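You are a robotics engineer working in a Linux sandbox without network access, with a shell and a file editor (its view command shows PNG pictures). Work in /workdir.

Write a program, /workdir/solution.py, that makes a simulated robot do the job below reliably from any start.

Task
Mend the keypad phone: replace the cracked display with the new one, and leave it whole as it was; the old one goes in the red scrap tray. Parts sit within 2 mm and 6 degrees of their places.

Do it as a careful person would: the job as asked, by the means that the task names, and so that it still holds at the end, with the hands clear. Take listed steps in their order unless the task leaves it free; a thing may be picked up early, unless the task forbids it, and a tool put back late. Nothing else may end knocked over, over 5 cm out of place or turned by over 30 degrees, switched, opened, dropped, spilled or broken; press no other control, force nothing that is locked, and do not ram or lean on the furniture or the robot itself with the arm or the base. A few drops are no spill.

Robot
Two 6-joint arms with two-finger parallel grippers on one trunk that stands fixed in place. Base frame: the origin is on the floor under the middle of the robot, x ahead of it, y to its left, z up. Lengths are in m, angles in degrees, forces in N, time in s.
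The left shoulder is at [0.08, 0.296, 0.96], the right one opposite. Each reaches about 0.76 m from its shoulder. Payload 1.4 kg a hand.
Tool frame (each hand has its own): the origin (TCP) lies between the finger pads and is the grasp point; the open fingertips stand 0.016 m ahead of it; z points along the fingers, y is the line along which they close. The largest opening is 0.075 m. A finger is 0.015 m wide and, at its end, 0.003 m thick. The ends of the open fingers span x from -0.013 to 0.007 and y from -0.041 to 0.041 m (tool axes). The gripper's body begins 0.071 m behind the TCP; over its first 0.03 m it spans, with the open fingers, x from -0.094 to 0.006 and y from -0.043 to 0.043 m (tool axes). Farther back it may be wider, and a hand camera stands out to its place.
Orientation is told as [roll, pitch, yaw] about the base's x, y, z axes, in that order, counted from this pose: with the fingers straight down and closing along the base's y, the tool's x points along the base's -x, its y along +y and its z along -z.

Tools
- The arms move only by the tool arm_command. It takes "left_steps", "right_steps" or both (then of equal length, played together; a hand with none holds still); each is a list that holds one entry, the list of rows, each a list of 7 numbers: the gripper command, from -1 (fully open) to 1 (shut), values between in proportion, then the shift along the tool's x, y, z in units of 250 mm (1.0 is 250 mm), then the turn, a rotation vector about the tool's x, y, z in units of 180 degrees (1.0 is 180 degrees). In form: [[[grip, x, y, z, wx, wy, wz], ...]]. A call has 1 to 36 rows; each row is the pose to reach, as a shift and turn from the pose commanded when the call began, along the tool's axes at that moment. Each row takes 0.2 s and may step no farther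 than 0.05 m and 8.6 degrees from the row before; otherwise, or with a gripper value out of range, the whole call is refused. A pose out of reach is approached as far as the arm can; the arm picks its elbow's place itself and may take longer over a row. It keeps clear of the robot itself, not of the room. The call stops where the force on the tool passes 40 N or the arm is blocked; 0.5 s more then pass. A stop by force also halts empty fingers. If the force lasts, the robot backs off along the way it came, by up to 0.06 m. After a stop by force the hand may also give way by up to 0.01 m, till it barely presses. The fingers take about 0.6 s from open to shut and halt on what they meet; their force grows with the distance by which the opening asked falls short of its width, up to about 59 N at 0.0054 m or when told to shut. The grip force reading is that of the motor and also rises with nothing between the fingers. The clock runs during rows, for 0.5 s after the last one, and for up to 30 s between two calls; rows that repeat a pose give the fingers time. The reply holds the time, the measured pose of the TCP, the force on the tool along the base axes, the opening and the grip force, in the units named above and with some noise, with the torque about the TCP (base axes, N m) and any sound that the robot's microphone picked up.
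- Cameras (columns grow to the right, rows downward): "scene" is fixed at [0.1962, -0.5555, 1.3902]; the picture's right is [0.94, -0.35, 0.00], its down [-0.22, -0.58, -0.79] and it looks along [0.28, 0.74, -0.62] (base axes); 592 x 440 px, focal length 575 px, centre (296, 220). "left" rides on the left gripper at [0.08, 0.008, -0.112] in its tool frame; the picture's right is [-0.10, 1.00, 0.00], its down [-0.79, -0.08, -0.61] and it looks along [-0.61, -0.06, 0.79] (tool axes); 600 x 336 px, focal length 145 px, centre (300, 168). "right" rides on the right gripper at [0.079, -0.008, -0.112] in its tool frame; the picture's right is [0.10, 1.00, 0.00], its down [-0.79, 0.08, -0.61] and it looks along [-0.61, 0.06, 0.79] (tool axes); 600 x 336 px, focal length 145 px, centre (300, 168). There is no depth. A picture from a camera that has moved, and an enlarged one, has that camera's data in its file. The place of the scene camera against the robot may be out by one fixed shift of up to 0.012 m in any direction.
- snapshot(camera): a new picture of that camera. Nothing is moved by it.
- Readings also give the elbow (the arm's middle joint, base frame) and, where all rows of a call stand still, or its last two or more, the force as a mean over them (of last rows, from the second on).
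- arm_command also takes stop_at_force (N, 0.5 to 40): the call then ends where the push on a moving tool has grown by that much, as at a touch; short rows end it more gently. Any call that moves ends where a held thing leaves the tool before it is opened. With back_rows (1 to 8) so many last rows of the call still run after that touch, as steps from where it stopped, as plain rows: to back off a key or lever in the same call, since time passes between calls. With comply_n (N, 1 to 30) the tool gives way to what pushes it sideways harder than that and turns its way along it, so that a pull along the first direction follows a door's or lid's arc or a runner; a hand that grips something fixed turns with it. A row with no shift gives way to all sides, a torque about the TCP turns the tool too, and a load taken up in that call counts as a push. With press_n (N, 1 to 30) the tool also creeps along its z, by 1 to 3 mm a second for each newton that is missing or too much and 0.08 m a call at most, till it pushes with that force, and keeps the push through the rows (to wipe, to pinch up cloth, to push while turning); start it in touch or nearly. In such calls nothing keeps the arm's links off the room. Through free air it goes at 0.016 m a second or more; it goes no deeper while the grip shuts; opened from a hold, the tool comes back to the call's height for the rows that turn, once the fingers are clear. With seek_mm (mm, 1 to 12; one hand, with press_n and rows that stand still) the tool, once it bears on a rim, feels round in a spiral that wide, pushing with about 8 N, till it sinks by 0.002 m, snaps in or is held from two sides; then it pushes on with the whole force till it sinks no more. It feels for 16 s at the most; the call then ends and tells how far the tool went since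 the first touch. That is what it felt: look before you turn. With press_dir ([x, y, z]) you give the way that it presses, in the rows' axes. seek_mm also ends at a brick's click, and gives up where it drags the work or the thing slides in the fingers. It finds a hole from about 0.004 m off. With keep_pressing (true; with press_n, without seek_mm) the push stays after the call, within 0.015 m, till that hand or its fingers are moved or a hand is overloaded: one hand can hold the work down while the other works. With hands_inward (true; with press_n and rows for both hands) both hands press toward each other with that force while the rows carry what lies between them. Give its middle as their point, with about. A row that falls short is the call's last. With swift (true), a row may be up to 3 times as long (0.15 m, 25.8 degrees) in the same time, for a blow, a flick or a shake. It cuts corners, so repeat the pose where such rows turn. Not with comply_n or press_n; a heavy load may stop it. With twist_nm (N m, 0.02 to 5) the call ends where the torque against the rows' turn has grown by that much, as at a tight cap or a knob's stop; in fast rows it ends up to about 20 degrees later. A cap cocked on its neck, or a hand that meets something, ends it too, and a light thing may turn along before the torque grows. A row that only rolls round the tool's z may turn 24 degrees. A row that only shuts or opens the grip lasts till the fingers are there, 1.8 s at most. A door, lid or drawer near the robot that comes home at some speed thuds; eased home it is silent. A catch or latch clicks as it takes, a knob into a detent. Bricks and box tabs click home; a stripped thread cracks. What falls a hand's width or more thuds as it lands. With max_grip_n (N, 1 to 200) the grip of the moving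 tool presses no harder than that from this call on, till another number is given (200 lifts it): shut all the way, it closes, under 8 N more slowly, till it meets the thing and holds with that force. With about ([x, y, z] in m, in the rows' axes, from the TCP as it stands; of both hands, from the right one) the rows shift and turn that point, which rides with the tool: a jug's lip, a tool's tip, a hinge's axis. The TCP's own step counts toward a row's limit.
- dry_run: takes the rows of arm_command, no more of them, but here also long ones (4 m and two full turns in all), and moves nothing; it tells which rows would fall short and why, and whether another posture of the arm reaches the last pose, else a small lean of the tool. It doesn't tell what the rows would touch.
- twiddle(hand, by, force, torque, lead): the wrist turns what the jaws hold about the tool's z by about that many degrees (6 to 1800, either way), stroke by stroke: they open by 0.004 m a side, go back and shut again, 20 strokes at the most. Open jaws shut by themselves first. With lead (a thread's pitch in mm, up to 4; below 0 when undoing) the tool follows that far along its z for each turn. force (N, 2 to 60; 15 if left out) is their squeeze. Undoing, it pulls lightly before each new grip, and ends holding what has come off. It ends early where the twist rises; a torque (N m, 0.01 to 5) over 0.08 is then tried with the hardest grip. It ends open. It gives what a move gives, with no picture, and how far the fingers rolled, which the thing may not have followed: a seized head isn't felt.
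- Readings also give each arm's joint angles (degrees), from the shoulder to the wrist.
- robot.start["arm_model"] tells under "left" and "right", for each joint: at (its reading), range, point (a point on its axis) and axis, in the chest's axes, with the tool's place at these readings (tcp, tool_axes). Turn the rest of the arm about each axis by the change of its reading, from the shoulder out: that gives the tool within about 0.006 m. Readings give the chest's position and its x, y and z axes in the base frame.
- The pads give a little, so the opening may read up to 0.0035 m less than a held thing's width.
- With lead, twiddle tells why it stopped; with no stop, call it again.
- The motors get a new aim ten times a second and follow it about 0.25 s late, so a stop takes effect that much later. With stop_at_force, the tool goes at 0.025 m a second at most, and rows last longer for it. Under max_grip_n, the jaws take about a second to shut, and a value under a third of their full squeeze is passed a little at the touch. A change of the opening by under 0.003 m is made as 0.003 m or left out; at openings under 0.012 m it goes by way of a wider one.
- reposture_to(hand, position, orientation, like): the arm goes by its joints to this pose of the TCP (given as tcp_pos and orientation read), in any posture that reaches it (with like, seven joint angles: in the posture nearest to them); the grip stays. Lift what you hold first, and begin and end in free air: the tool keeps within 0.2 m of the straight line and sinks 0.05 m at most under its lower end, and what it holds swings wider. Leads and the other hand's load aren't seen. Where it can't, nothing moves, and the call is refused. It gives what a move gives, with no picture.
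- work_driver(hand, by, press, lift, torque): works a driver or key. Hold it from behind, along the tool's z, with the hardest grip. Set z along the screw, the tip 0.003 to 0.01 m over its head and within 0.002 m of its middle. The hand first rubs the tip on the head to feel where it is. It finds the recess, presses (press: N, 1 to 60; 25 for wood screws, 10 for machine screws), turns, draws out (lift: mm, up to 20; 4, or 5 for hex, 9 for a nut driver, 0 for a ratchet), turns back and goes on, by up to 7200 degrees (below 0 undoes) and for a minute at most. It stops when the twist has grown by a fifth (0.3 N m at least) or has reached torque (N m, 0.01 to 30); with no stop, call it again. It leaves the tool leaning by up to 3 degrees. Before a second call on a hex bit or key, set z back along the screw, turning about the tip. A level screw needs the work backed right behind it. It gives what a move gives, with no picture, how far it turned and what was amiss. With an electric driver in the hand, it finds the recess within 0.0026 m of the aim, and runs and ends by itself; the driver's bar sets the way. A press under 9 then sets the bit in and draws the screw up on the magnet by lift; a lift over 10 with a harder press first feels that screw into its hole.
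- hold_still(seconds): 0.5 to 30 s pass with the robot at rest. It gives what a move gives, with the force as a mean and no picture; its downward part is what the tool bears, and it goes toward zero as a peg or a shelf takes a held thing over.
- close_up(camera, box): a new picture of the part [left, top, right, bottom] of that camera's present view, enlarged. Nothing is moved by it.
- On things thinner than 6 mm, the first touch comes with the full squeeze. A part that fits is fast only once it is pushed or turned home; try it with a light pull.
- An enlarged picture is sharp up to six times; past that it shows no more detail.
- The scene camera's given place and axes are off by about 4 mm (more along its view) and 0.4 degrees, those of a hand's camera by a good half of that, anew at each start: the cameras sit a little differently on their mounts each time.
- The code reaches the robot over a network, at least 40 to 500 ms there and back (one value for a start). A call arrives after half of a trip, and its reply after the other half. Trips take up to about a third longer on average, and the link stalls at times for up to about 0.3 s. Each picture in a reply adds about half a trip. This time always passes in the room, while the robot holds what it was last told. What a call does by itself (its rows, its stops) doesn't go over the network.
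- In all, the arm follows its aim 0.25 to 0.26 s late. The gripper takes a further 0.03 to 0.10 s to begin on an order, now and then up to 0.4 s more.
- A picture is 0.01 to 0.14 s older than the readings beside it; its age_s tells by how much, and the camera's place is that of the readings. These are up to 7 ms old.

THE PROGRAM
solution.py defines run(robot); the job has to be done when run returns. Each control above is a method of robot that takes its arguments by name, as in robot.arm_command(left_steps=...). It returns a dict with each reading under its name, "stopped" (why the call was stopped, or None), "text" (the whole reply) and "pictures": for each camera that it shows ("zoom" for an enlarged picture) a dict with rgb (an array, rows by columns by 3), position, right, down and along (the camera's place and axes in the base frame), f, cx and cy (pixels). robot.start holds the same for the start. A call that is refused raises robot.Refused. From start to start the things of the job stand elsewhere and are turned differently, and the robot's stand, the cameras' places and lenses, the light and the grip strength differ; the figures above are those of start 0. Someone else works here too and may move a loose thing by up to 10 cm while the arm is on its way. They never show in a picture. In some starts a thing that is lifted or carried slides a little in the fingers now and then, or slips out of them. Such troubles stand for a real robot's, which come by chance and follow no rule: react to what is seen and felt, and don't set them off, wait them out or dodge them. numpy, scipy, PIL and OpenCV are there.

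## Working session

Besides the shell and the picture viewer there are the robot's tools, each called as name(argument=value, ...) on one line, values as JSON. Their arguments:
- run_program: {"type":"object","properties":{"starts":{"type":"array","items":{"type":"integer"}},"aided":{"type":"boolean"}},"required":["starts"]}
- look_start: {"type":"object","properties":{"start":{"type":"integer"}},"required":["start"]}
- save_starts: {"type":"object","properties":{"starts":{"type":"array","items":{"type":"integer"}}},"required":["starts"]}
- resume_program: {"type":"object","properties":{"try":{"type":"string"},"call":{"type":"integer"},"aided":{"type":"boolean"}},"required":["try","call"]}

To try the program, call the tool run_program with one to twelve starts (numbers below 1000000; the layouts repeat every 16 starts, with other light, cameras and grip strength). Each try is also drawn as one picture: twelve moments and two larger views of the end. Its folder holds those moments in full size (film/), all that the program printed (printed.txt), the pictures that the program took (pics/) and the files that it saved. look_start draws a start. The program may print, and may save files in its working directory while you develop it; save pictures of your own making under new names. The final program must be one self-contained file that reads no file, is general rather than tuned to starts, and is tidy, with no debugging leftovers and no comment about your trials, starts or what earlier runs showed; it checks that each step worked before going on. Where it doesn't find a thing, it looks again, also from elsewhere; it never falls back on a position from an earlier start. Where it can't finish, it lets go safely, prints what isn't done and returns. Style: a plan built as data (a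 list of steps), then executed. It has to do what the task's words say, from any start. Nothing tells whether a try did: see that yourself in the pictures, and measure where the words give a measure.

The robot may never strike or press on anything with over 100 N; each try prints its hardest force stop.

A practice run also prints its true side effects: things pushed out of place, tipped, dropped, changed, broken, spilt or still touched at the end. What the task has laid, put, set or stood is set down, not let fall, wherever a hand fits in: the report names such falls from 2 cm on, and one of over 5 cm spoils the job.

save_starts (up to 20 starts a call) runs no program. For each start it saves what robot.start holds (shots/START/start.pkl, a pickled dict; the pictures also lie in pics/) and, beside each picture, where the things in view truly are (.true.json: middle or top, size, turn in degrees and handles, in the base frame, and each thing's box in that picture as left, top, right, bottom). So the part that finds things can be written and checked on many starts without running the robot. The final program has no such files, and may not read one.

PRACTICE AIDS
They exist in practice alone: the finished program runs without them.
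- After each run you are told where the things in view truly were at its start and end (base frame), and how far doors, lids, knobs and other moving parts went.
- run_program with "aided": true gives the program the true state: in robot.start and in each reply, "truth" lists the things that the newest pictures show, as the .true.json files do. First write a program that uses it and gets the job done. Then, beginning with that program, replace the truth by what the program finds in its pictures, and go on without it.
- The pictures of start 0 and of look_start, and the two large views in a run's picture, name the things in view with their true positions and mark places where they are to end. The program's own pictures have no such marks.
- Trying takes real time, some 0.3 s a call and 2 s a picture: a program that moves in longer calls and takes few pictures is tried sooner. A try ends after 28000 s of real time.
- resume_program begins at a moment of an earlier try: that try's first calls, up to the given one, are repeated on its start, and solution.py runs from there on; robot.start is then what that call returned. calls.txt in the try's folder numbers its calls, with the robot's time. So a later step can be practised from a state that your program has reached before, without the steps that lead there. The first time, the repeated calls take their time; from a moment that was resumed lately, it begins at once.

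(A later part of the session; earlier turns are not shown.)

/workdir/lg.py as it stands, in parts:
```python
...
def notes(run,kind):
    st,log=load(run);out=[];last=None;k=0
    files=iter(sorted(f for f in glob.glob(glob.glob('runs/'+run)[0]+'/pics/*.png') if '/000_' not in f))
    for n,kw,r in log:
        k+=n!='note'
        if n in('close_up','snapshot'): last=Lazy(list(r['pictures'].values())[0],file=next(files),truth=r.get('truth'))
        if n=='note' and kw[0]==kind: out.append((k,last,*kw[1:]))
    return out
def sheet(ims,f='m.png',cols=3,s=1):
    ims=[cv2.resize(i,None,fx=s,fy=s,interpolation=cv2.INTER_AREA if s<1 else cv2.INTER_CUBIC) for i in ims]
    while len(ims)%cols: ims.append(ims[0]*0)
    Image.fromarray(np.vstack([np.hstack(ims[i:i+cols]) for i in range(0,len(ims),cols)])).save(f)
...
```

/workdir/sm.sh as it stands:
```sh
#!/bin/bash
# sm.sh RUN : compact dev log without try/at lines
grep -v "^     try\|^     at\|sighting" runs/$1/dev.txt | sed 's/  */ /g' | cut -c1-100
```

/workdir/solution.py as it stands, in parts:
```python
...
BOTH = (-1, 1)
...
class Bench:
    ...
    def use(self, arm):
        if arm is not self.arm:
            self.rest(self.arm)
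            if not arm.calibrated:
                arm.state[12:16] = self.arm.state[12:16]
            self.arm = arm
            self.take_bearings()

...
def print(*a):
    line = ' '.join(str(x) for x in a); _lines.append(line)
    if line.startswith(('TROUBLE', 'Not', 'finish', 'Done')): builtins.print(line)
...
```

View /workdir/runs/039_start111/film.png

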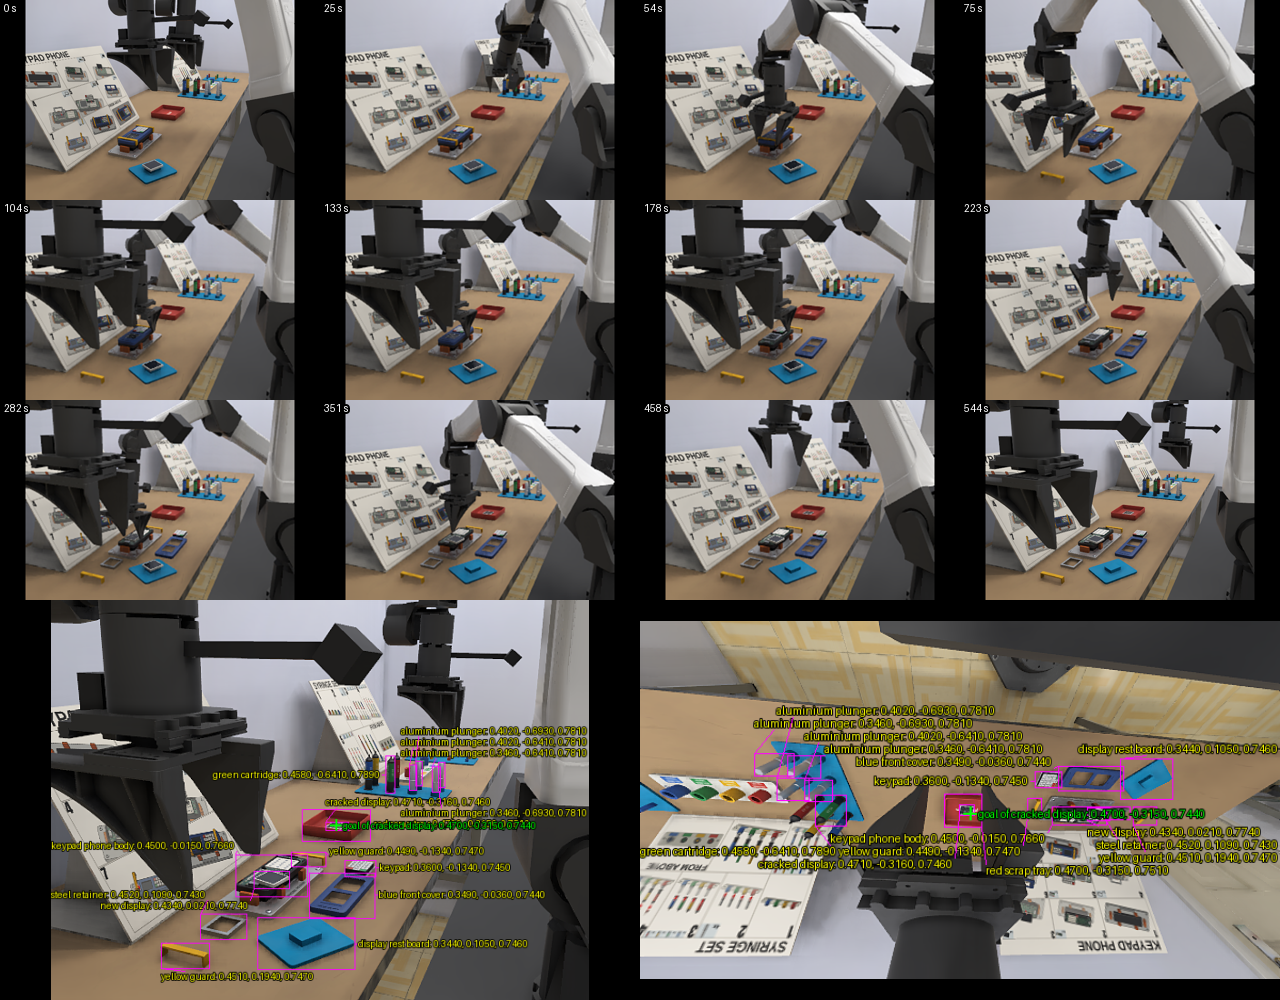

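```bash
cd /workdir && grep -H "slipped\|left the tool" runs/0*/dev.txt | cut -c1-130; grep -H "slipped\|left the tool" runs/0[12]*/printed.txt | cut -c1-150 | head; cat src/a_vision.py
```

```text
runs/029_start48/dev.txt:    stopped: stopped in row 8 (right hand): the held thing left the tool; the commanded pose is now the m
runs/029_start48/dev.txt:TROUBLE 232 the cracked display slipped out of the fingers
runs/039_start104/dev.txt:    stopped: stopped in row 9 (left hand): the held thing left the tool; the commanded pose is now the m
runs/039_start104/dev.txt:TROUBLE 206 the cracked display slipped out of the fingers
runs/039_start104/dev.txt:    stopped: stopped in row 6 (right hand): the held thing left the tool; the commanded pose is now the 
runs/039_start104/dev.txt:TROUBLE 233 the cracked display slipped out of the fingers
runs/039_start111/dev.txt:    stopped: stopped in row 14 (left hand): the held thing left the tool; the commanded pose is now the 
runs/039_start111/dev.txt:TROUBLE 227 the new display slipped out of the fingers
runs/029_start48/printed.txt:TROUBLE 232 the cracked display slipped out of the fingers
"""Replace the cracked display of the keypad phone.

Lengths are in mm and angles in degrees. Poses are 4 x 4 matrices in the frame of the repair jig:
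its origin is on the table under the middle of the phone, x points to the keypad and z up.
Things are located by fitting solid models to the colour borders in the hand cameras' pictures.
"""
import copy
import itertools

import cv2
import numpy as np
from scipy.spatial.transform import Rotation


class Trouble(Exception):
    """A step did not go as planned."""


# ---------------------------------------------------------------- geometry

def frame(shift=(0, 0, 0), turn=(0, 0, 0)):
    pose = np.eye(4)
    pose[:3, :3] = Rotation.from_rotvec(turn, degrees=True).as_matrix()
    pose[:3, 3] = shift
    return pose


def inv(pose):
    return np.linalg.inv(pose)


def apply(pose, points):
    return points @ pose[:3, :3].T + pose[:3, 3]


def twist(pose):
    return np.r_[pose[:3, 3], Rotation.from_matrix(pose[:3, :3]).as_rotvec(degrees=True)]


def gap(a, b):
    """Shift and turn from pose a to pose b, along the axes that both are given in."""
    turn = Rotation.from_matrix(b[:3, :3] @ a[:3, :3].T).as_rotvec(degrees=True)
    return np.r_[b[:3, 3] - a[:3, 3], turn]


def raised(pose, height):
    return frame((0, 0, height)) @ pose


def heading(pose):
    return np.degrees(np.arctan2(pose[1, 0], pose[0, 0]))


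def flat(x, y, z, yaw=0):
    return frame((x, y, z), (0, 0, yaw))


# ---------------------------------------------------------------- solid models

COLOURS = dict(  # red, green, blue, how far the log brightness may vary, and if unusual, the hue
    table=(150, 120, 85, .3), plate=(180, 185, 195, .25), plate_side=(115, 105, 100, .4),
    orange=(170, 80, 45, .25), orange_side=(105, 42, 18, .3), black=(42, 43, 45, .3),
    blue=(48, 68, 125, .35), yellow=(175, 130, 20, .35), white=(200, 202, 205, .25),
    red=(180, 55, 48, .3), red_side=(135, 33, 28, .3), green=(60, 145, 80, .3),
    glass=(30, 34, 42, .5), teal=(10, 135, 180, .3), finger=(52, 51, 50, .3),
    circuit=(50, 90, 72, .4), ivory=(200, 202, 190, .25), steel=(135, 143, 155, .45),
    steel_side=(100, 92, 78, .5), grey=(150, 153, 157, .35), backdrop=(150, 145, 135, .3, .5),
    unknown=(110, 110, 110, 9))
PAINTS = list(COLOURS)


def shade(rgb):
    """Log brightness, and two log colour ratios that shadows hardly change."""
    r, g, b = np.moveaxis(np.log(np.asarray(rgb, np.float32) + 20), -1, 0)
    return np.stack([(r + g + b) / 3, r - g, b - g], -1)


SHADES = shade([COLOURS[name][:3] for name in PAINTS])
SPREADS = np.array([np.diag(np.r_[colour[3], np.resize(colour[4:] or .035, 2)]) ** 2 + np.outer(hue, hue)
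                    for colour, hue in zip(COLOURS.values(), SHADES * [0, .25, .25])])


def outline(box, z, radii):
    (x0, x1), (y0, y1) = sorted(box[:2]), sorted(box[2:])
    points = []
    for k, (x, y, dx, dy) in enumerate([(x1, y1, -1, -1), (x0, y1, 1, -1),
                                        (x0, y0, 1, 1), (x1, y0, -1, 1)]):
        for a in np.radians(90 * k + np.linspace(0, 90, 5 if radii[k] else 1)):
            points.append([x + radii[k] * (dx + np.cos(a)), y + radii[k] * (dy + np.sin(a)), z])
    return np.array(points)


class Solid:
    """A block over the box (x0, x1, y0, y1) that may taper to another box at its top.

    `edges` names those that are looked for: t(op), b(ottom) and v(ertical).
    """

    def __init__(self, box, z0, z1, paint, radii=(0, 0, 0, 0), top=None, side=None, edges='tbv'):
        low, high = outline(box, z0, radii), outline(top or box, z1, radii)
        normals = np.cross(np.roll(low, -1, 0) - low, high - low)
        normals /= np.linalg.norm(normals, axis=1)[:, None]
        self.planes = np.vstack([[0, 0, 1, -z1], [0, 0, -1, z0],
                                 np.c_[normals, -(normals * low).sum(1)]])
        ends = dict(t=(high, np.roll(high, -1, 0)), b=(low, np.roll(low, -1, 0)), v=(low, high))
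        self.edges = np.concatenate([np.zeros((0, 2, 3))] + [np.stack(ends[k], 1) for k in edges])
        side = side or (paint + '_side' if paint + '_side' in COLOURS else paint)
        self.paints = np.array([PAINTS.index(paint)] + [PAINTS.index(side)] * (len(low) + 1))
        self.corners = np.vstack([low, high])

    def moved(self, pose):
        other = copy.copy(self)
        other.corners, other.edges = apply(pose, self.corners), apply(pose, self.edges)
        other.planes = self.planes @ inv(pose)
        return other


def corners(solids):
    return np.vstack([solid.corners for solid in solids])


def cast(scene, rays):
    """Depth and paint where the rays meet a scene of (solids, pose in the camera) pairs."""
    depth = np.full(len(rays), np.inf)
    paint = np.full(len(rays), PAINTS.index('unknown'))
    for solids, pose in scene:
        origin, ways = inv(pose)[:3, 3], rays @ pose[:3, :3]
        for solid in solids:
            seen = apply(pose, solid.corners)
            near = np.arange(len(rays))
            if seen[:, 2].min() > 1:
                span = seen[:, :2] / seen[:, 2:]
                near = near[((rays[:, :2] >= span.min(0)) & (rays[:, :2] <= span.max(0))).all(1)]
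            slope = ways[near] @ solid.planes[:, :3].T + 1e-12
            reach = -(solid.planes[:, :3] @ origin + solid.planes[:, 3]) / slope
            entries = np.where(slope < 0, reach, -np.inf)
            entry, leave = entries.max(1), np.where(slope > 0, reach, np.inf).min(1)
            hit = (entry <= leave) & (entry > 0) & (entry < depth[near])
            depth[near[hit]] = entry[hit]
            paint[near[hit]] = solid.paints[entries.argmax(1)[hit]]
    return depth, paint


# ---------------------------------------------------------------- seeing

class Picture:
    def __init__(self, data):
        self.rgb = data['rgb']  #dev
        self.smooth = cv2.GaussianBlur(data['rgb'].astype(np.float32), (0, 0), .7)
        self.size = np.array(self.smooth.shape[1::-1])
        self.focal, self.centre = data['f'], np.array([data['cx'], data['cy']]) - .5
        self.pose = frame(np.array(data['position']) * 1000)
        axes = np.array([data['right'], data['down'], data['along']]).T
        self.pose[:3, :3] = Rotation.from_matrix(axes).as_matrix()

    def project(self, points):
        return self.centre + self.focal * points[..., :2] / np.maximum(points[..., 2:], 10)

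    def rays(self, pixels):
        return np.c_[(pixels - self.centre) / self.focal, np.ones(len(pixels))]

    def holds(self, pixels):
        return ((pixels > 3) & (pixels < self.size - 4)).all(-1)

    def sample(self, pixels):
        pixels = pixels.astype(np.float32)
        return cv2.remap(self.smooth, pixels[..., 0], pixels[..., 1], cv2.INTER_LINEAR,
                         borderMode=cv2.BORDER_REPLICATE)


class Borders:
    """Points on a model's edges at which a change of colour should show in the picture."""

    def __init__(self, picture, solids, pose, others, spacing=5):
        self.picture = picture
        edges = np.concatenate([solid.edges for solid in solids])
        ends = picture.project(apply(pose, edges))
        counts = np.minimum(np.linalg.norm(ends[:, 1] - ends[:, 0], axis=1) / spacing + .5, 150)
        counts = counts.astype(int)
        edges = np.repeat(edges, counts, axis=0)
        shares = np.concatenate([(np.arange(n) + .5) / max(n, 1) for n in counts])
        self.ways = edges[:, 1] - edges[:, 0]
        self.points = edges[:, 0] + self.ways * shares[:, None]
        pixels, normals = self.in_picture(pose)
        beside = pixels + np.array([-2, -.05, .05, 2])[:, None, None] * normals
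        depth, paint = cast([(solids, pose)] + others, picture.rays(beside.reshape(-1, 2)))
        depth, paint = depth.reshape(4, -1), paint.reshape(4, -1)
        step = SHADES[paint[3]] - SHADES[paint[0]]
        metric = np.linalg.inv(SPREADS[paint[0]] + SPREADS[paint[3]])
        own_depth = apply(pose, self.points)[:, 2]
        keep = (picture.holds(pixels) & (own_depth > 20) & (depth[1:3].min(0) > own_depth - .4)
                & (paint[0] == paint[1]) & (paint[2] == paint[3])
                & (paint != PAINTS.index('unknown')).all(0)
                & (np.einsum('ni,nij,nj->n', step, metric, step) > 2))
        self.points, self.ways = self.points[keep], self.ways[keep]
        self.step, self.metric = step[keep], metric[keep]
        self.weights = np.einsum('nij,nj->ni', self.metric, self.step)

    def in_picture(self, pose):
        pixels = self.picture.project(apply(pose, self.points))
        along = self.picture.project(apply(pose, self.points + 1e-4 * self.ways)) - pixels
        along /= np.linalg.norm(along, axis=1)[:, None] + 1e-12
        return pixels, np.c_[-along[:, 1], along[:, 0]]

    def match(self, pose, reach):
        """For each point the nearest such change within reach: place, normal and strength."""
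        pixels, normals = self.in_picture(pose)
        offsets = np.arange(-reach - 2, reach + 2.01, .5)
        lines = pixels[:, None] + offsets[:, None] * normals[:, None]
        along = (normals[:, ::-1] * [1, -1])[:, None]
        profile = sum(self.picture.sample(lines + k * along) for k in (-1.5, 0, 1.5)) / 3
        offsets = offsets[4:-4]
        slope = np.linalg.norm(profile[:, 5:-3] - profile[:, 3:-5], axis=2)
        step = shade(profile[:, 8:]) - shade(profile[:, :-8])
        size = (self.weights * self.step).sum(1)[:, None]
        share = np.maximum(np.einsum('ntc,nc->nt', step, self.weights) / size, 0)
        likeness = share * np.sqrt(size / (((step @ self.metric) * step).sum(2) + 1e-6))
        peak = np.zeros_like(slope)
        peak[:, 1:-1] = (slope[:, 1:-1] >= slope[:, :-2]) & (slope[:, 1:-1] > slope[:, 2:])
        score = (peak * np.minimum(share / .4, 1 + .1 * np.minimum(share, 1))
                 * np.clip((likeness - .3) / .4, 0, 1) * np.minimum(slope / 5, 1))
        best = np.clip((score * np.exp(-.5 * (offsets / reach) ** 2)).argmax(1), 1, len(offsets) - 2)
        rows = np.arange(len(best))
        a, b, c = (slope[rows, best + k] for k in (-1, 0, 1))
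        found = offsets[best] + .25 * np.clip((a - c) / np.minimum(a - 2 * b + c, -1e-6), -1, 1)
        strength = np.minimum(score[rows, best], 1)
        return pixels + found[:, None] * normals, normals, strength * (strength > .2)


class Fit:
    """A model's pose in the camera, refined from a guess that is good to about `leeway`.

    `quality` is the share of the expected borders that the picture bears out.
    """

    def __init__(self, picture, solids, guess, others, leeway, reaches=(8, 5, 3, 2, 2)):
        self.pose, self.quality, self.count = guess, 0., 0
        prior = self.certainty = np.diag(np.array(leeway, float) ** -2)
        for reach in reaches:
            borders = Borders(picture, solids, self.pose, others)
            if len(borders.points) < 15:
                self.quality = 0.
                return
            goals, normals, strength = borders.match(self.pose, reach)
            for _ in range(4):
                seen = apply(self.pose, borders.points)
                miss = ((goals - picture.project(seen)) * normals).sum(1)
                push = np.c_[normals, -(normals * seen[:, :2]).sum(1) / seen[:, 2]]
                push = push * (picture.focal / seen[:, 2:]) @ self.pose[:3, :3]
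                effect = np.c_[push, np.radians(np.cross(borders.points, push))]
                weight = strength / (1 + (3 * miss / reach) ** 2) ** 2 / 4
                self.certainty = effect.T @ (effect * weight[:, None]) + prior
                move = np.linalg.solve(self.certainty, effect.T @ (weight * miss)
                                       + prior @ twist(inv(self.pose) @ guess))
                self.pose = self.pose @ frame(move[:3], move[3:])
            borne_out = (strength > 0) & (np.abs(miss) < 1.2)
            self.quality, self.count = borne_out.mean(), borne_out.sum()
            self.points, self.good = borders.points, borne_out  #dev


HUE_FIRST = np.float32([1, 6, 6])


def align(picture, solids, guess, others, span, turn=0):
    """The shift and turn of a guessed pose in its own plane that suits the picture best."""
    borders = Borders(picture, solids, guess, others, spacing=9)
    if len(borders.points) < 8:
        return guess
    blur = max(2, span / 12 * picture.focal / guess[2, 3] / 1.5)
    image = cv2.GaussianBlur(shade(picture.smooth), (0, 0), blur) * HUE_FIRST
    slopes = np.dstack([cv2.Sobel(image, -1, 1, 0), cv2.Sobel(image, -1, 0, 1)]) / 8
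    slopes /= np.linalg.norm(slopes, axis=2, keepdims=True) + .08 / blur
    colour = borders.weights / HUE_FIRST
    colour /= np.linalg.norm(colour, axis=1)[:, None]
    x, y = np.meshgrid(*[np.linspace(-span, span, 25)] * 2)
    shifts = np.c_[x.ravel(), y.ravel(), np.zeros(x.size)]
    best = (-1, guess)
    for yaw in np.linspace(-turn, turn, 2 * int(np.ceil(turn / 2.5)) + 1):
        pose = guess @ flat(0, 0, 0, yaw)
        normals = borders.in_picture(pose)[1]
        wanted = np.c_[normals[:, :1] * colour, normals[:, 1:] * colour].astype(np.float32)
        points = apply(pose, borders.points) + (shifts @ guess[:3, :3].T)[:, None]
        pixels = np.round(picture.project(points)).astype(int)
        inside = picture.holds(pixels)
        pixels[~inside] = 0
        agreement = np.einsum('snc,nc->sn', slopes[pixels[..., 1], pixels[..., 0]], wanted)
        scores = (np.maximum(agreement, 0) ** 2 * inside).mean(1)
        if scores.max() > best[0]:
            best = (scores.max(), guess @ flat(*shifts[scores.argmax()], yaw))
    return best[1]


def from_above(picture, view, box, height, grain):
    """The level plane at that height as a map of shades, its points, and their pixels."""
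    x, y = np.meshgrid(np.arange(box[0], box[1], grain), np.arange(box[2], box[3], grain))
    points = np.dstack([x, y, np.full(x.shape, height)])
    pixels = picture.project(apply(view, points))
    return shade(picture.sample(pixels)), points, pixels


def sightings(picture, view, solids, foot, box, yaws, ground='table', count=3, grain=2.):
    """The upright poses in a box of the table at which the picture looks most like a model."""
    def softened(shades):
        return cv2.GaussianBlur(np.float32(shades * [1, 3, 3]), (0, 0), 1)

    extent = corners(solids)
    top, radius = extent[:, 2].max(), np.linalg.norm(extent[:, :2], axis=1).max() + 6
    slant = inv(view)[:3, 3] - [np.mean(box[:2]), np.mean(box[2:]), foot]
    shear = np.eye(4)
    shear[:2, 2:] = np.outer(slant[:2] / slant[2], [-1, top])
    steps = np.arange(-int(radius / grain), int(radius / grain) + 1) * grain
    wider = np.array(box) + [-radius, radius, -radius, radius]
    image, points, _ = from_above(picture, view, wider, foot + top, grain)
    tint = image - SHADES[PAINTS.index('table')]
    bare = (np.abs(tint) < [.6, .2, .2]).all(2)
    image = softened(image - (np.median(tint[bare], axis=0) if bare.mean() > .1 else 0))
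    found, far = [], frame((0, 0, 5000), (180, 0, 0))
    floor = [Solid(centred(900, 900), -5, 0, ground, edges='')]
    for yaw in yaws:
        seen = [solid.moved(shear @ flat(0, 0, 0, yaw)) for solid in solids]
        size = np.abs(corners(seen)[:, :2]).max(0) + 3
        x, y = np.meshgrid(steps[np.abs(steps) <= size[0]], steps[np.abs(steps) <= size[1]])
        rays = np.c_[x.ravel() / 5000, -y.ravel() / 5000, np.ones(x.size)]
        pattern = softened(SHADES[cast([(seen + floor, far)], rays)[1].reshape(x.shape)])
        contrast = ((pattern - SHADES[PAINTS.index(ground)] * [1, 3, 3]) ** 2).sum()
        scores = 1 - cv2.matchTemplate(image, pattern, cv2.TM_SQDIFF) / contrast
        scores = np.float32(scores)
        for _ in range(count):
            row, column = np.unravel_index(scores.argmax(), scores.shape)
            place = points[row + x.shape[0] // 2, column + x.shape[1] // 2]
            found.append((scores[row, column], flat(place[0], place[1], foot, yaw)))
            cv2.circle(scores, (int(column), int(row)), int(radius / grain / 2), -1, -1)
    chosen = []
    for score, pose in sorted(found, key=lambda entry: -entry[0]):
        apart = all(np.linalg.norm(gap(pose, other)[:2]) > radius / 2 for other in chosen)
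        if score > .2 and apart and len(chosen) < count:
            chosen.append(pose)
            print('     sighting', round(float(score), 2), np.round(pose[:2, 3]), round(heading(pose)))  #dev
    return chosen
```

```bash
cd /workdir && cat src/b_models.py; cat lg.py rs.py x3.py rp.py fits.py
```

```text
# ---------------------------------------------------------------- the things

BOTH = (-1, 1)
TABLE = [Solid((-900, 900, -900, 900), -5, 0, 'table', edges='')]


def centred(x, y):
    return -x, x, -y, y


def jig_model():
    solids = [Solid(centred(88, 43), 0, 8, 'plate', [6] * 4, edges='t'),
              Solid((-30, 30, -41.5, -34), 8, 8.05, 'unknown', edges=''),
              Solid(centred(55, 16), 8, 20.6, 'unknown', edges='')]
    for s in BOTH:
        solids += [Solid((s * 28, s * 40, t * 27.6, t * 33.5), 8, 23.8, 'orange') for t in BOTH]
        solids += [Solid((s * 67, s * 72.5, -13, 13), 8, 23.8, 'orange'),
                   Solid((s * 65.1, s * 67, -13, 13), 8, 23.8, 'unknown', edges='')]
    return solids


def body_model():
    solids = [Solid(centred(65, 26), 0, 8.4, 'black', [7] * 4),
              Solid(centred(60.2, 22.15), 8, 8.42, 'circuit', edges='t'),
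              Solid((9.1, 48.2, -19.1, 19.1), 8.4, 10, 'ivory', edges='t'),
              Solid((-58.6, -51.6, -7.4, 7.4), 8.4, 12, 'plate', side='unknown', edges='t'),
              Solid((48.3, 49.6, -19.3, 19.3), 8.4, 11.5, 'black', top=(49.4, 49.6, -19.3, 19.3))]
    for s in BOTH:
        solids += [Solid((-43.35, -4.65, s * 16.85, s * 18), 8.4, 10.2, 'ivory',
                         top=(-43.35, -4.65, s * 17.25, s * 18)),
                   Solid((s * 19.35 - 24, s * 20.5 - 24, -16.85, 16.85), 8.4, 10.2, 'ivory',
                         top=(s * 19.75 - 24, s * 20.5 - 24, -16.85, 16.85)),
                   Solid((1.7, 48.3, s * 19.3, s * 20.6), 8.4, 11.5, 'black',
                         top=(1.7, 48.3, s * 20.4, s * 20.6))]
    return solids


def display_model():
    return [Solid(centred(19, 16.5), 0, 5, 'ivory'),
            Solid(centred(17.5, 15), 4.9, 5.02, 'glass', edges='t')]


def retainer_model():
    solids = [Solid((22.2, 31.3, -10, 10), 0, 1.6, 'steel', edges='t')]
    for s in BOTH:
        solids += [Solid((-22.2, 22.2, s * 15.15, s * 19.7), 6, 7, 'steel', edges='t'),
                   Solid((s * 17.1, s * 22.2, -15.15, 15.15), 6, 7, 'steel', edges='t'),
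                   Solid((-22.2, 22.2, s * 18.7, s * 19.7), 0, 6, 'unknown', edges=''),
                   Solid((s * 21.2, s * 22.2, -19.7, 19.7), 0, 6, 'unknown', edges='')]
    return solids


def keypad_model():
    solids = [Solid(centred(23, 19), 0, 1.6, 'grey'), Solid(centred(21, 17), 1.6, 9.2, 'black')]
    for row, x in enumerate(np.arange(-2, 3) * 8.34):
        for y, paint in zip((-11.15, 0, 11.15), ['white'] * 3 if row else ['green', 'white', 'red']):
            solids.append(Solid((x - 3.72, x + 3.72, y - 5.12, y + 5.12), 9.2, 9.22, paint, edges='t'))
    return solids


def cover_model():
    low, high = 7.6, 9.2
    solids = [Solid((-6.5, 2.8, -26, 26), low, high, 'blue', top=(-6.5, 2.8, -25, 25))]
    for s, end, radii in ((-1, -42.5, (0, 7, 7, 0)), (1, 47.3, (7, 0, 0, 7))):
        solids += [Solid((end + s * 2, s * 65, -26, 26), 0, low, 'blue', radii),
                   Solid((end, s * 65, -26, 26), low, high, 'blue', radii, (end, s * 64, -25, 25)),
                   Solid((-44.5, 49.3, s * 24, s * 26), 0, low, 'blue')]
        for x0, x1, y in ((-42.5, -6.5, 15.5), (2.8, 47.3, 17.75)):
            solids.append(Solid((x0, x1, s * y, s * 26), low, high, 'blue', top=(x0, x1, s * y, s * 25)))
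    return solids


def guard_model():
    return ([Solid(centred(4.5, 29.1), 11.6, 13.3, 'yellow'),
             Solid(centred(4.5, 29.1), 13.3, 13.6, 'yellow', top=centred(4.2, 28.8))]
            + [Solid((-4.5, 4.5, s * 26.3, s * 29.1), 0, 11.6, 'yellow') for s in BOTH])


def tray_model():
    solids = [Solid(centred(55, 45), 0, 4, 'red', edges='')]
    for s in BOTH:
        solids += [Solid((-54, 54, s * 45, s * 50), 0, 22, 'red', edges='tb'),
                   Solid((s * 55, s * 60, -44, 44), 0, 22, 'red', edges='tb')]
        solids += [Solid((s * 54, s * 60, t * 44, t * 50), 0, 22, 'unknown', edges='') for t in BOTH]
    return solids


def board_model():
    return [Solid(centred(45, 40), 0, 3, 'teal')]


def finger_model(opening):
    sections = [(16, -4, 7, 0, 2.75), (1.8, -16.9, 7, 0, 5.26),
                (-11.5, -24.4, 7.1, 0, 7.55), (-45, -44.5, 7.2, .3, 21.4)]
    solids = []
    for s in BOTH:
        cuts = [(z, (x0, x1, s * (opening / 2 + y0), s * (opening / 2 + y1)))
                for z, x0, x1, y0, y1 in sections]
        solids += [Solid(box, z0, z1, 'finger', top=top, edges='tv')
                   for (z1, top), (z0, box) in zip(cuts, cuts[1:])]
    return solids


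import pickle,sys,glob,numpy as np,cv2
from PIL import Image
np.set_printoptions(suppress=True,linewidth=200,precision=2)
def load(run): return pickle.load(open(glob.glob('runs/'+run)[0]+'/log.pkl','rb'))
class Lazy(dict):
    def __missing__(s,k): return np.array(Image.open(s['file']).convert('RGB'))
def notes(run,kind):
    st,log=load(run);out=[];last=None;k=0
    files=iter(sorted(f for f in glob.glob(glob.glob('runs/'+run)[0]+'/pics/*.png') if '/000_' not in f))
    for n,kw,r in log:
        k+=n!='note'
        if n in('close_up','snapshot'): last=Lazy(list(r['pictures'].values())[0],file=next(files),truth=r.get('truth'))
        if n=='note' and kw[0]==kind: out.append((k,last,*kw[1:]))
    return out
def sheet(ims,f='m.png',cols=3,s=1):
    ims=[cv2.resize(i,None,fx=s,fy=s,interpolation=cv2.INTER_AREA if s<1 else cv2.INTER_CUBIC) for i in ims]
    while len(ims)%cols: ims.append(ims[0]*0)
    Image.fromarray(np.vstack([np.hstack(ims[i:i+cols]) for i in range(0,len(ims),cols)])).save(f)
if __name__=='__main__':
    st,log=load(sys.argv[1]);a,b=int(sys.argv[2]),int(sys.argv[3]);i=0
    for n,kw,r in log:
        if n=='note': continue
        i+=1
        if a<=i<=b and 'clock' in r:
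            s='left' if 'left_steps' in kw or kw.get('hand')=='left' else 'right'
            print(i,n[:4],s[0],len(kw.get(s+'_steps',[[]])[0]),*[f'{k}={v}' for k,v in kw.items() if k.endswith(('_n','mm','force'))],'|',r[s+'_tcp_pos'],r[s+'_orientation'],r[s+'_force'],r[s+'_grip_width'],r.get('heard',''),(r['stopped'] or '')[:80])
# python3 rs.py RUN CALL x.py : state after call CALL -> solution.py with resumed(robot)
import sys,importlib.util,pickle,base64,zlib,subprocess,glob,numpy as np
from rp import *
run,call,x=sys.argv[1],int(sys.argv[2]),sys.argv[3]
sp=importlib.util.spec_from_file_location('old',glob.glob('runs/'+run)[0]+'/solution.py');M=importlib.util.module_from_spec(sp);sp.loader.exec_module(M)
b=replay(run,M,call);print('replayed',b.robot.n)
st=dict(b.robot.start);st['pictures']={k:dict(v,rgb=np.zeros_like(v['rgb'])) for k,v in st['pictures'].items()}
S=dict(start=st,arms=[{k:v for k,v in vars(a).items() if k not in('robot','chain','lens')} for a in b.arms],arm=b.arms.index(b.arm),
 things={n:(t.pose,t.seated) for n,t in b.things.items()},held=b.held and b.held.name,grasp=b.grasp,spots=b.spots,blocked=b.blocked)
open('_x.py','w').write('import base64,zlib\nSTATE=%r\n'%base64.b64encode(zlib.compress(pickle.dumps(S))).decode()+'''
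def resumed(robot):
    S=pickle.loads(zlib.decompress(base64.b64decode(STATE)));robot=Log(robot);robot.start=robot.last=S['start'];b=Bench(robot)
    for a,d in zip(b.arms,S['arms']): vars(a).update(d)
    b.arm=b.arms[S['arm']]
    for n,(p,s) in S['things'].items(): b.things[n].pose=b.things[n].seat if s else p
    b.held=S['held'] and b.things[S['held']];b.grasp=S['grasp'];b.spots=S['spots'];b.blocked=S['blocked']
    return robot,b
'''+open(x).read())
subprocess.run(['./mk.sh','_x.py'])
def run(robot):
    robot, b = resumed(robot)
    try:
        arm = b.arm; thing = b.held; arm.sounds = ''
        def once(tag):
            print('CYCLE', tag)
            for k in range(4):
                if b.offer(False): arm.press(30, 22); break
            if 'snap' in arm.sounds: raise Trouble('snapped')
        robot.hold_still(seconds=30); robot.hold_still(seconds=30); once('wait')
        arm.move(raised(arm.tool(), 60)); arm.move(raised(arm.tool(), -30)); b.watch_seat(thing); once('lift')
        b.travel(frame((0, -100, 25)) @ arm.tool()); b.travel(raised(thing.seat @ inv(b.grasp), 25)); b.watch_seat(thing); once('away')
        arm.grip(56); arm.grip(0, 7, max_grip_n=30); b.watch_seat(thing); once('regrip')
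        once('again')
    except Trouble as t: print('TROUBLE', t)
    finally: robot.save()
"""replay(run, module, upto) -> Bench; feeds logged replies to the code, stops at call `upto` or at divergence"""
import pickle,glob,importlib,sys,os,numpy as np
from PIL import Image
class End(BaseException): pass
class Rep:
    class Refused(Exception): pass
    def __init__(s,run,upto,strict=True):
        s.dir=glob.glob('/workdir/runs/'+run)[0];st,log=pickle.load(open(s.dir+'/log.pkl','rb'));s.start=st
        s.calls=[x for x in log if x[0]!='note'];s.i=0;s.upto=upto;s.strict=strict
        s.files=iter(sorted(f for f in glob.glob(s.dir+'/pics/*.png') if '/000_' not in f))
    def __getattr__(s,n):
        def f(**kw):
            if s.i>=min(s.upto,len(s.calls)): raise End()
            m,k,r=s.calls[s.i];s.i+=1
            if m!=n or (s.strict and n=='close_up' and np.abs(np.array(k['box'])-kw['box']).max()>2): print('diverged',s.i,m,n);raise End()
            if n in('close_up','snapshot'):
                r=dict(r);r['pictures']={a:dict(b,rgb=np.array(Image.open(next(s.files)).convert('RGB'))) for a,b in r['pictures'].items()}
            return r
        return f
def replay(run,M,upto=1e9,strict=True):
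    box=[];init=M.Bench.__init__
    def grab(b,r): init(b,r);box.append(b)
    M.Bench.__init__=grab;M.Log.save=lambda s:None;M.Log.note=lambda s,*a:None
    try: M.run(Rep(run,upto,strict))
    except End: pass
    M.Bench.__init__=init
    return box[0]
# python3 fits.py RUN pattern [from to] : overlay of logged fits
from solution import *
from lg import *
import re
def overlay(pic,fit,tag):
    P=Picture(pic);im=pic['rgb'].copy()
    if 'points' in fit:
        for p,g in zip(P.project(apply(fit['pose'],fit['points'])),fit['good']):
            cv2.circle(im,(int(round(p[0]*16)),int(round(p[1]*16))),14,(0,255,0) if g else (255,0,255),-1,cv2.LINE_AA,4)
    cv2.putText(im,tag+f" q{fit['quality']:.2f} n{fit['count']}",(4,16),0,.55,(0,0,0),3);cv2.putText(im,tag+f" q{fit['quality']:.2f} n{fit['count']}",(4,16),0,.55,(255,255,255),1)
    return im
if __name__=='__main__':
    a,b=(int(sys.argv[3]),int(sys.argv[4])) if len(sys.argv)>4 else (0,1e9)
    N=[n for n in notes(sys.argv[1],'fit') if re.search(sys.argv[2],n[2]) and a<=n[0]<=b]
    if len(N)>12: N=[N[int(i)] for i in np.linspace(0,len(N)-1,12)]
    sheet([overlay(n[1],n[3],f'{n[0]} {n[2]}') for n in N],'m.png',3 if len(N)>4 else 2,1 if len(N)>4 else 1.5)
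```

```bash
cd /workdir && python3 lg.py 039_start111 218 229; python3 lg.py 039_start104 198 207;  python3 lg.py 039_start104 226 234; python3 lg.py 029_start48 226 233; ./sm.sh 039_start102 | sed -n '/^scrap/,/^put_on new/p' | head -30; ./sm.sh 039_start100 | sed -n '/^put_on new/,/^put_on ret/p' | head -30
python3 - <<'E'
from lg import *
fs=sorted(f for f in glob.glob('runs/039_start111/pics/*.png'))
N=notes('039_start111','fit')
ims=[n[1]['rgb'] for n in N if 227<n[0]<262]
seen=[];out=[]
for n in N:
    if 227<n[0]<279 and n[1]['file'] not in seen and n[2]=='jig': seen.append(n[1]['file']);out.append(n[1]['rgb'])
sheet(out[:4],'m.png',2,1.3)
E
```

```text
218 arm_ l 4 | [0.3402, 0.0931, 0.7743] [2.7, -0.4, -117.3] [0.4, 0.6, 1.5] 0.0507  
220 arm_ l 7 max_grip_n=20 | [0.3393, 0.0928, 0.7737] [2.7, -0.2, -117.5] [-0.2, 0.2, 3.8] 0.0321  
221 arm_ l 2 | [0.3382, 0.0941, 0.7743] [2.3, 0.0, -117.4] [1.2, 0.2, 0.2] 0.0321  
222 arm_ l 2 | [0.3376, 0.095, 0.7778] [2.2, 0.1, -117.4] [2.2, -3.2, -2.6] 0.0321  
223 arm_ l 2 | [0.3374, 0.096, 0.7816] [2.1, 0.1, -117.3] [1.0, -2.5, -1.4] 0.0321  
224 arm_ l 4 | [0.3384, 0.0946, 0.8129] [2.5, 0.0, -117.4] [-1.9, 1.9, -1.3] 0.0321  
225 arm_ l 3 | [0.3406, 0.0949, 0.8084] [2.9, -0.2, -117.0] [-2.6, 2.7, 0.8] 0.0321  
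227 arm_ l 15 | [0.4408, 0.0042, 0.8134] [2.4, -1.6, -92.4] [3.4, -3.6, 1.2] 0.0  stopped in row 14 (left hand): the held thing left the tool; the commanded pose 
228 repo l 0 | [0.4414, 0.0044, 0.8138] [2.5, -1.6, -92.3] [2.9, -2.9, 0.2] 0.0  
229 arm_ l 4 | [0.4408, 0.0041, 0.8143] [2.5, -1.5, -92.4] [-2.4, 2.5, -0.9] 0.015  
199 arm_ l 7 max_grip_n=20 | [0.4492, 0.1149, 0.7868] [-1.6, 0.3, -86.5] [2.2, -1.5, -0.4] 0.0322  
200 arm_ l 2 | [0.4472, 0.1157, 0.7881] [-2.1, 0.6, -86.5] [0.0, 0.4, 0.0] 0.0322  
201 arm_ l 2 | [0.4471, 0.1161, 0.7901] [-2.2, 0.8, -86.5] [1.1, 0.0, -1.2] 0.0322  
202 arm_ l 2 | [0.4457, 0.1163, 0.7925] [-2.6, 1.1, -86.6] [-1.7, 0.9, -1.2] 0.0322  
203 arm_ l 3 | [0.4457, 0.1171, 0.8097] [-2.6, 1.0, -86.5] [-1.4, 0.6, -0.4] 0.0322  
206 arm_ l 9 | [0.3726, -0.0427, 0.8026] [-1.5, 1.2, -131.1] [2.1, -3.0, -0.1] 0.0145  stopped in row 9 (left hand): the held thing left the tool; the commanded pose i
207 repo l 0 | [0.3729, -0.0429, 0.8025] [-1.5, 1.2, -131.1] [1.8, -2.4, 0.2] 0.0  
226 arm_ r 2 | [0.3665, -0.0514, 0.7598] [0.9, 1.4, 46.2] [2.0, 1.7, -0.1] 0.0321  
227 arm_ r 2 | [0.3646, -0.0531, 0.7604] [1.0, 1.9, 46.3] [3.1, 2.3, -0.4] 0.0321  
228 arm_ r 2 | [0.3626, -0.0544, 0.7616] [1.0, 2.5, 46.3] [2.7, 1.4, -2.3] 0.0321  
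229 arm_ r 2 | [0.3624, -0.055, 0.7667] [1.0, 2.5, 46.3] [1.1, 0.2, -2.1] 0.0321  
230 arm_ r 5 | [0.3617, -0.0563, 0.8064] [1.0, 2.5, 46.3] [-0.1, -0.8, -1.9] 0.0321  
231 arm_ r 3 | [0.3657, -0.0526, 0.8083] [0.9, 1.3, 46.3] [1.3, 0.6, -1.8] 0.0321  
233 arm_ r 15 | [0.4059, -0.0971, 0.8088] [0.9, 0.4, 58.2] [-0.5, -0.1, 0.9] 0.0  stopped in row 6 (right hand): the held thing left the tool; the commanded pose 
234 repo r 0 | [0.4057, -0.0972, 0.8089] [0.9, 0.4, 58.2] [-2.1, -0.3, 0.2] 0.0  
226 arm_ r 7 max_grip_n=20 | [0.387, 0.0052, 0.7589] [-6.3, 0.4, -45.4] [1.1, -0.2, 0.1] 0.032  
227 arm_ r 2 | [0.3866, 0.0049, 0.7594] [-6.5, 0.5, -45.4] [1.0, 0.3, -1.9] 0.032  
228 arm_ r 2 | [0.3845, 0.0039, 0.7601] [-7.0, 0.5, -45.3] [0.5, 1.1, -1.1] 0.032  
229 arm_ r 2 | [0.3856, 0.0041, 0.7653] [-6.9, 0.5, -45.3] [0.2, 0.0, -1.6] 0.032  
230 arm_ r 5 | [0.3873, 0.005, 0.8062] [-6.9, 0.5, -45.3] [0.1, -0.4, -1.5] 0.032  
232 arm_ r 11 | [0.4939, -0.1085, 0.8101] [-5.8, -1.1, -76.4] [-0.2, 0.6, 0.0] 0.0  stopped in row 8 (right hand): the held thing left the tool; the commanded pose 
233 repo r 0 | [0.4934, -0.1076, 0.81] [-5.9, -1.1, -76.3] [-7.3, -2.5, 0.3] 0.0  
scrap cracked display 160 263.5 34
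 carry cracked display left 0.0 0.0 0.0 0.6
 grip 32.2 -0.5 0.1 -0.7 -0.1 0.1 0.0
 pull 0.2 16 
 held -0.1 -0.1 -0.1 -0.0 0.2 0.1 0.98
 held 0.0 0.0 0.0 -0.0 0.3 -0.0 0.99
 down 0 -0.5 -1.7 0.4 -0.5 0.2 0.1 -3.3 2.7 6.0
 carry cracked display right 0.0 0.0 0.0 3.0
 eye 83.0 -7.2 -111.7 -30.5 -27.7 81.1 0.89
 not seen cracked display 0.0 0 5.2 7.4 0.0 -0.0 -0.0 2.5
 not seen cracked display 0.01 1 22.7 23.5 0.1 -0.0 -0.0 -14.9
TROUBLE 204 the cracked display was not where it had been
scrap cracked display 204 343.6 39
 not seen cracked display 0.17 25 11.7 4.3 0.0 0.0 0.0 89.5
 not seen cracked display 0.19 25 4.0 4.2 0.0 -0.0 0.0 89.4
 not seen cracked display 0.0 0 -0.0 0.0 0.0 0.0 -0.0 -75.0
 found cracked display 205.5 -165.4 0.0 0.0 0.0 92.7 1.0
 carry cracked display right 0.0 0.0 0.0 0.0
 grip 32.2 -0.3 0.7 -0.3 0.1 -0.1 0.1
 pull -1.3 16 
 held 0.1 0.2 0.5 0.1 0.3 -0.1 1.0
 held -0.1 -0.0 0.2 0.1 0.0 -0.0 0.96
 down 0 -0.0 1.7 0.7 0.2 0.0 -0.0 -0.8 -1.6 5.8
put_on new display 258 427.2 45
put_on new display 256 434.9 53
 carry new display left 0.0 0.0 180.0 3.9
 grip 32.1 -0.1 0.2 0.1 -0.1 0.1 -0.1
 pull -2.8 21 
 held 0.0 -0.1 0.1 0.0 -0.3 -0.1 0.99
 offered 0.6 -0.7 1.0 0.1 0.5 -0.4 0.75 0.98 6.1
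 on phone 0.4 -0.3 1.2 0.2 2.9 0.2 0.96 0.71
TROUBLE 305 the new display did not go home
put_on new display 305 513.6 57
 carry new display left 0.0 0.0 180.0 1.9
 on phone -1.9 -0.2 0.6 0.0 2.6 0.2 0.96 0.67
 on phone -2.0 -0.2 0.6 -0.0 2.4 0.2 0.97 0.63
 on phone -2.1 -0.3 0.7 -0.0 2.3 0.2 0.97 0.38
 grip 32.1 0.0 0.3 0.0 -0.2 0.0 -0.2
 pull -1.8 21 
 held 0.5 -0.1 0.3 0.1 -0.5 -0.0 0.95
 offered 0.1 0.2 -0.1 0.3 0.1 0.0 0.9 0.98 7.2
 on phone 0.2 0.3 0.0 -0.0 0.0 -0.0 0.98 0.98
put_on retainer new display 345 571.3 61
```

View /workdir/m.png

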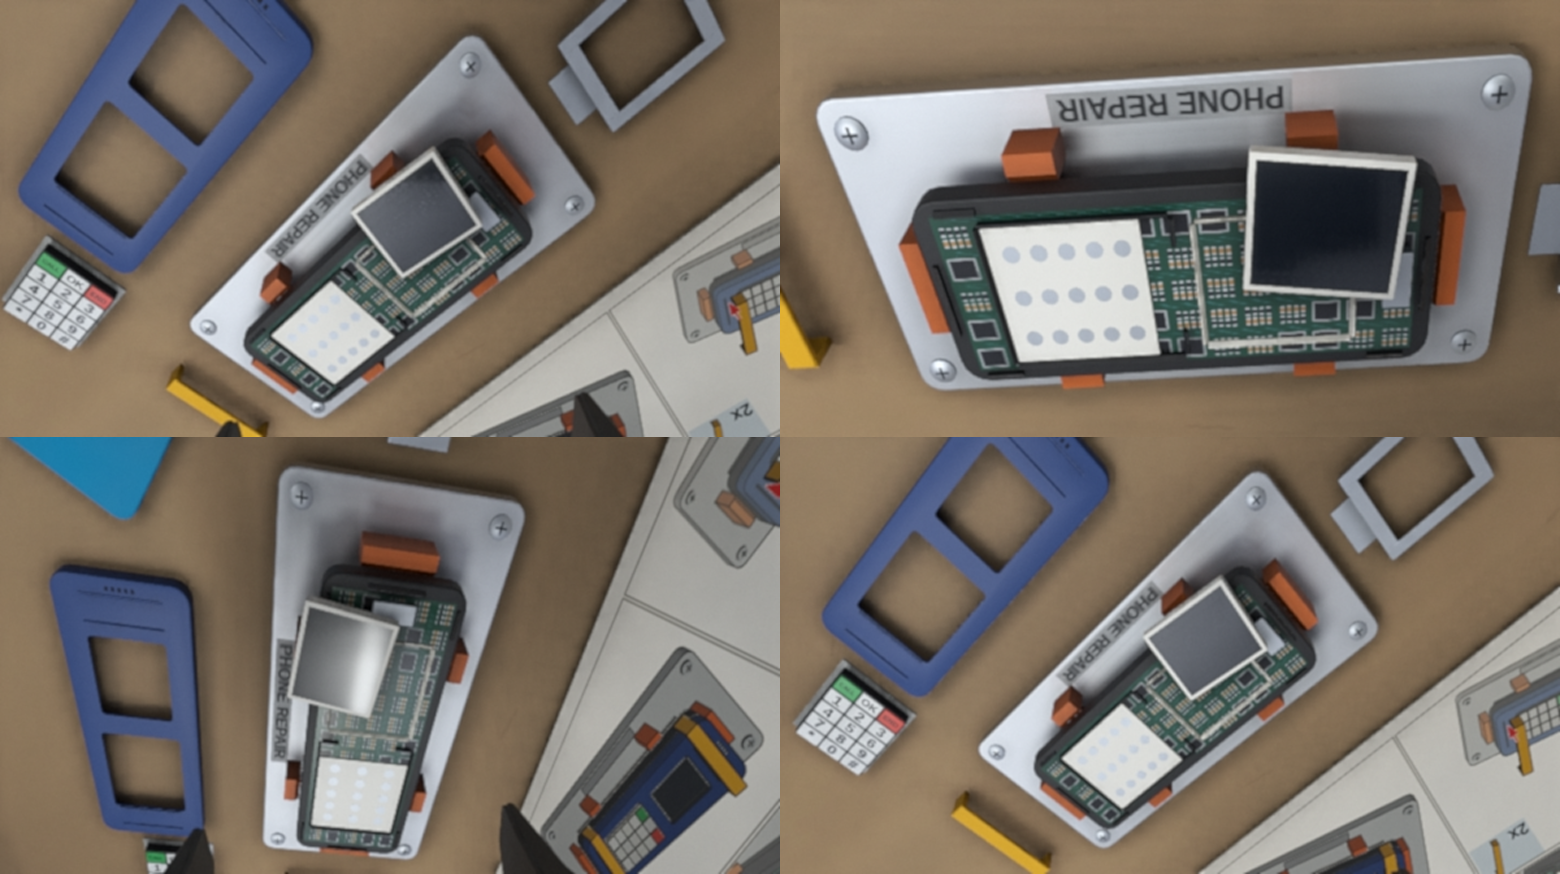

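```bash
cd /workdir && cp -r src old/src_ctx7a
python3 - <<'E'
from solution import *
from builtins import print
import pickle,glob,json
from lg import *
# board pedestal size: look at the empty board
N=[n for n in notes('039_start111','fit') if n[0]<300]
seen=[];out=[]
for n in N:
    if n[2]=='loose board' or (n[2].startswith('held new')): out.append(n[1]['rgb']);print(n[0],n[2])
sheet(out[:4],'m.png',2,1)
E
```

```text
11 loose board
226 held new display
```

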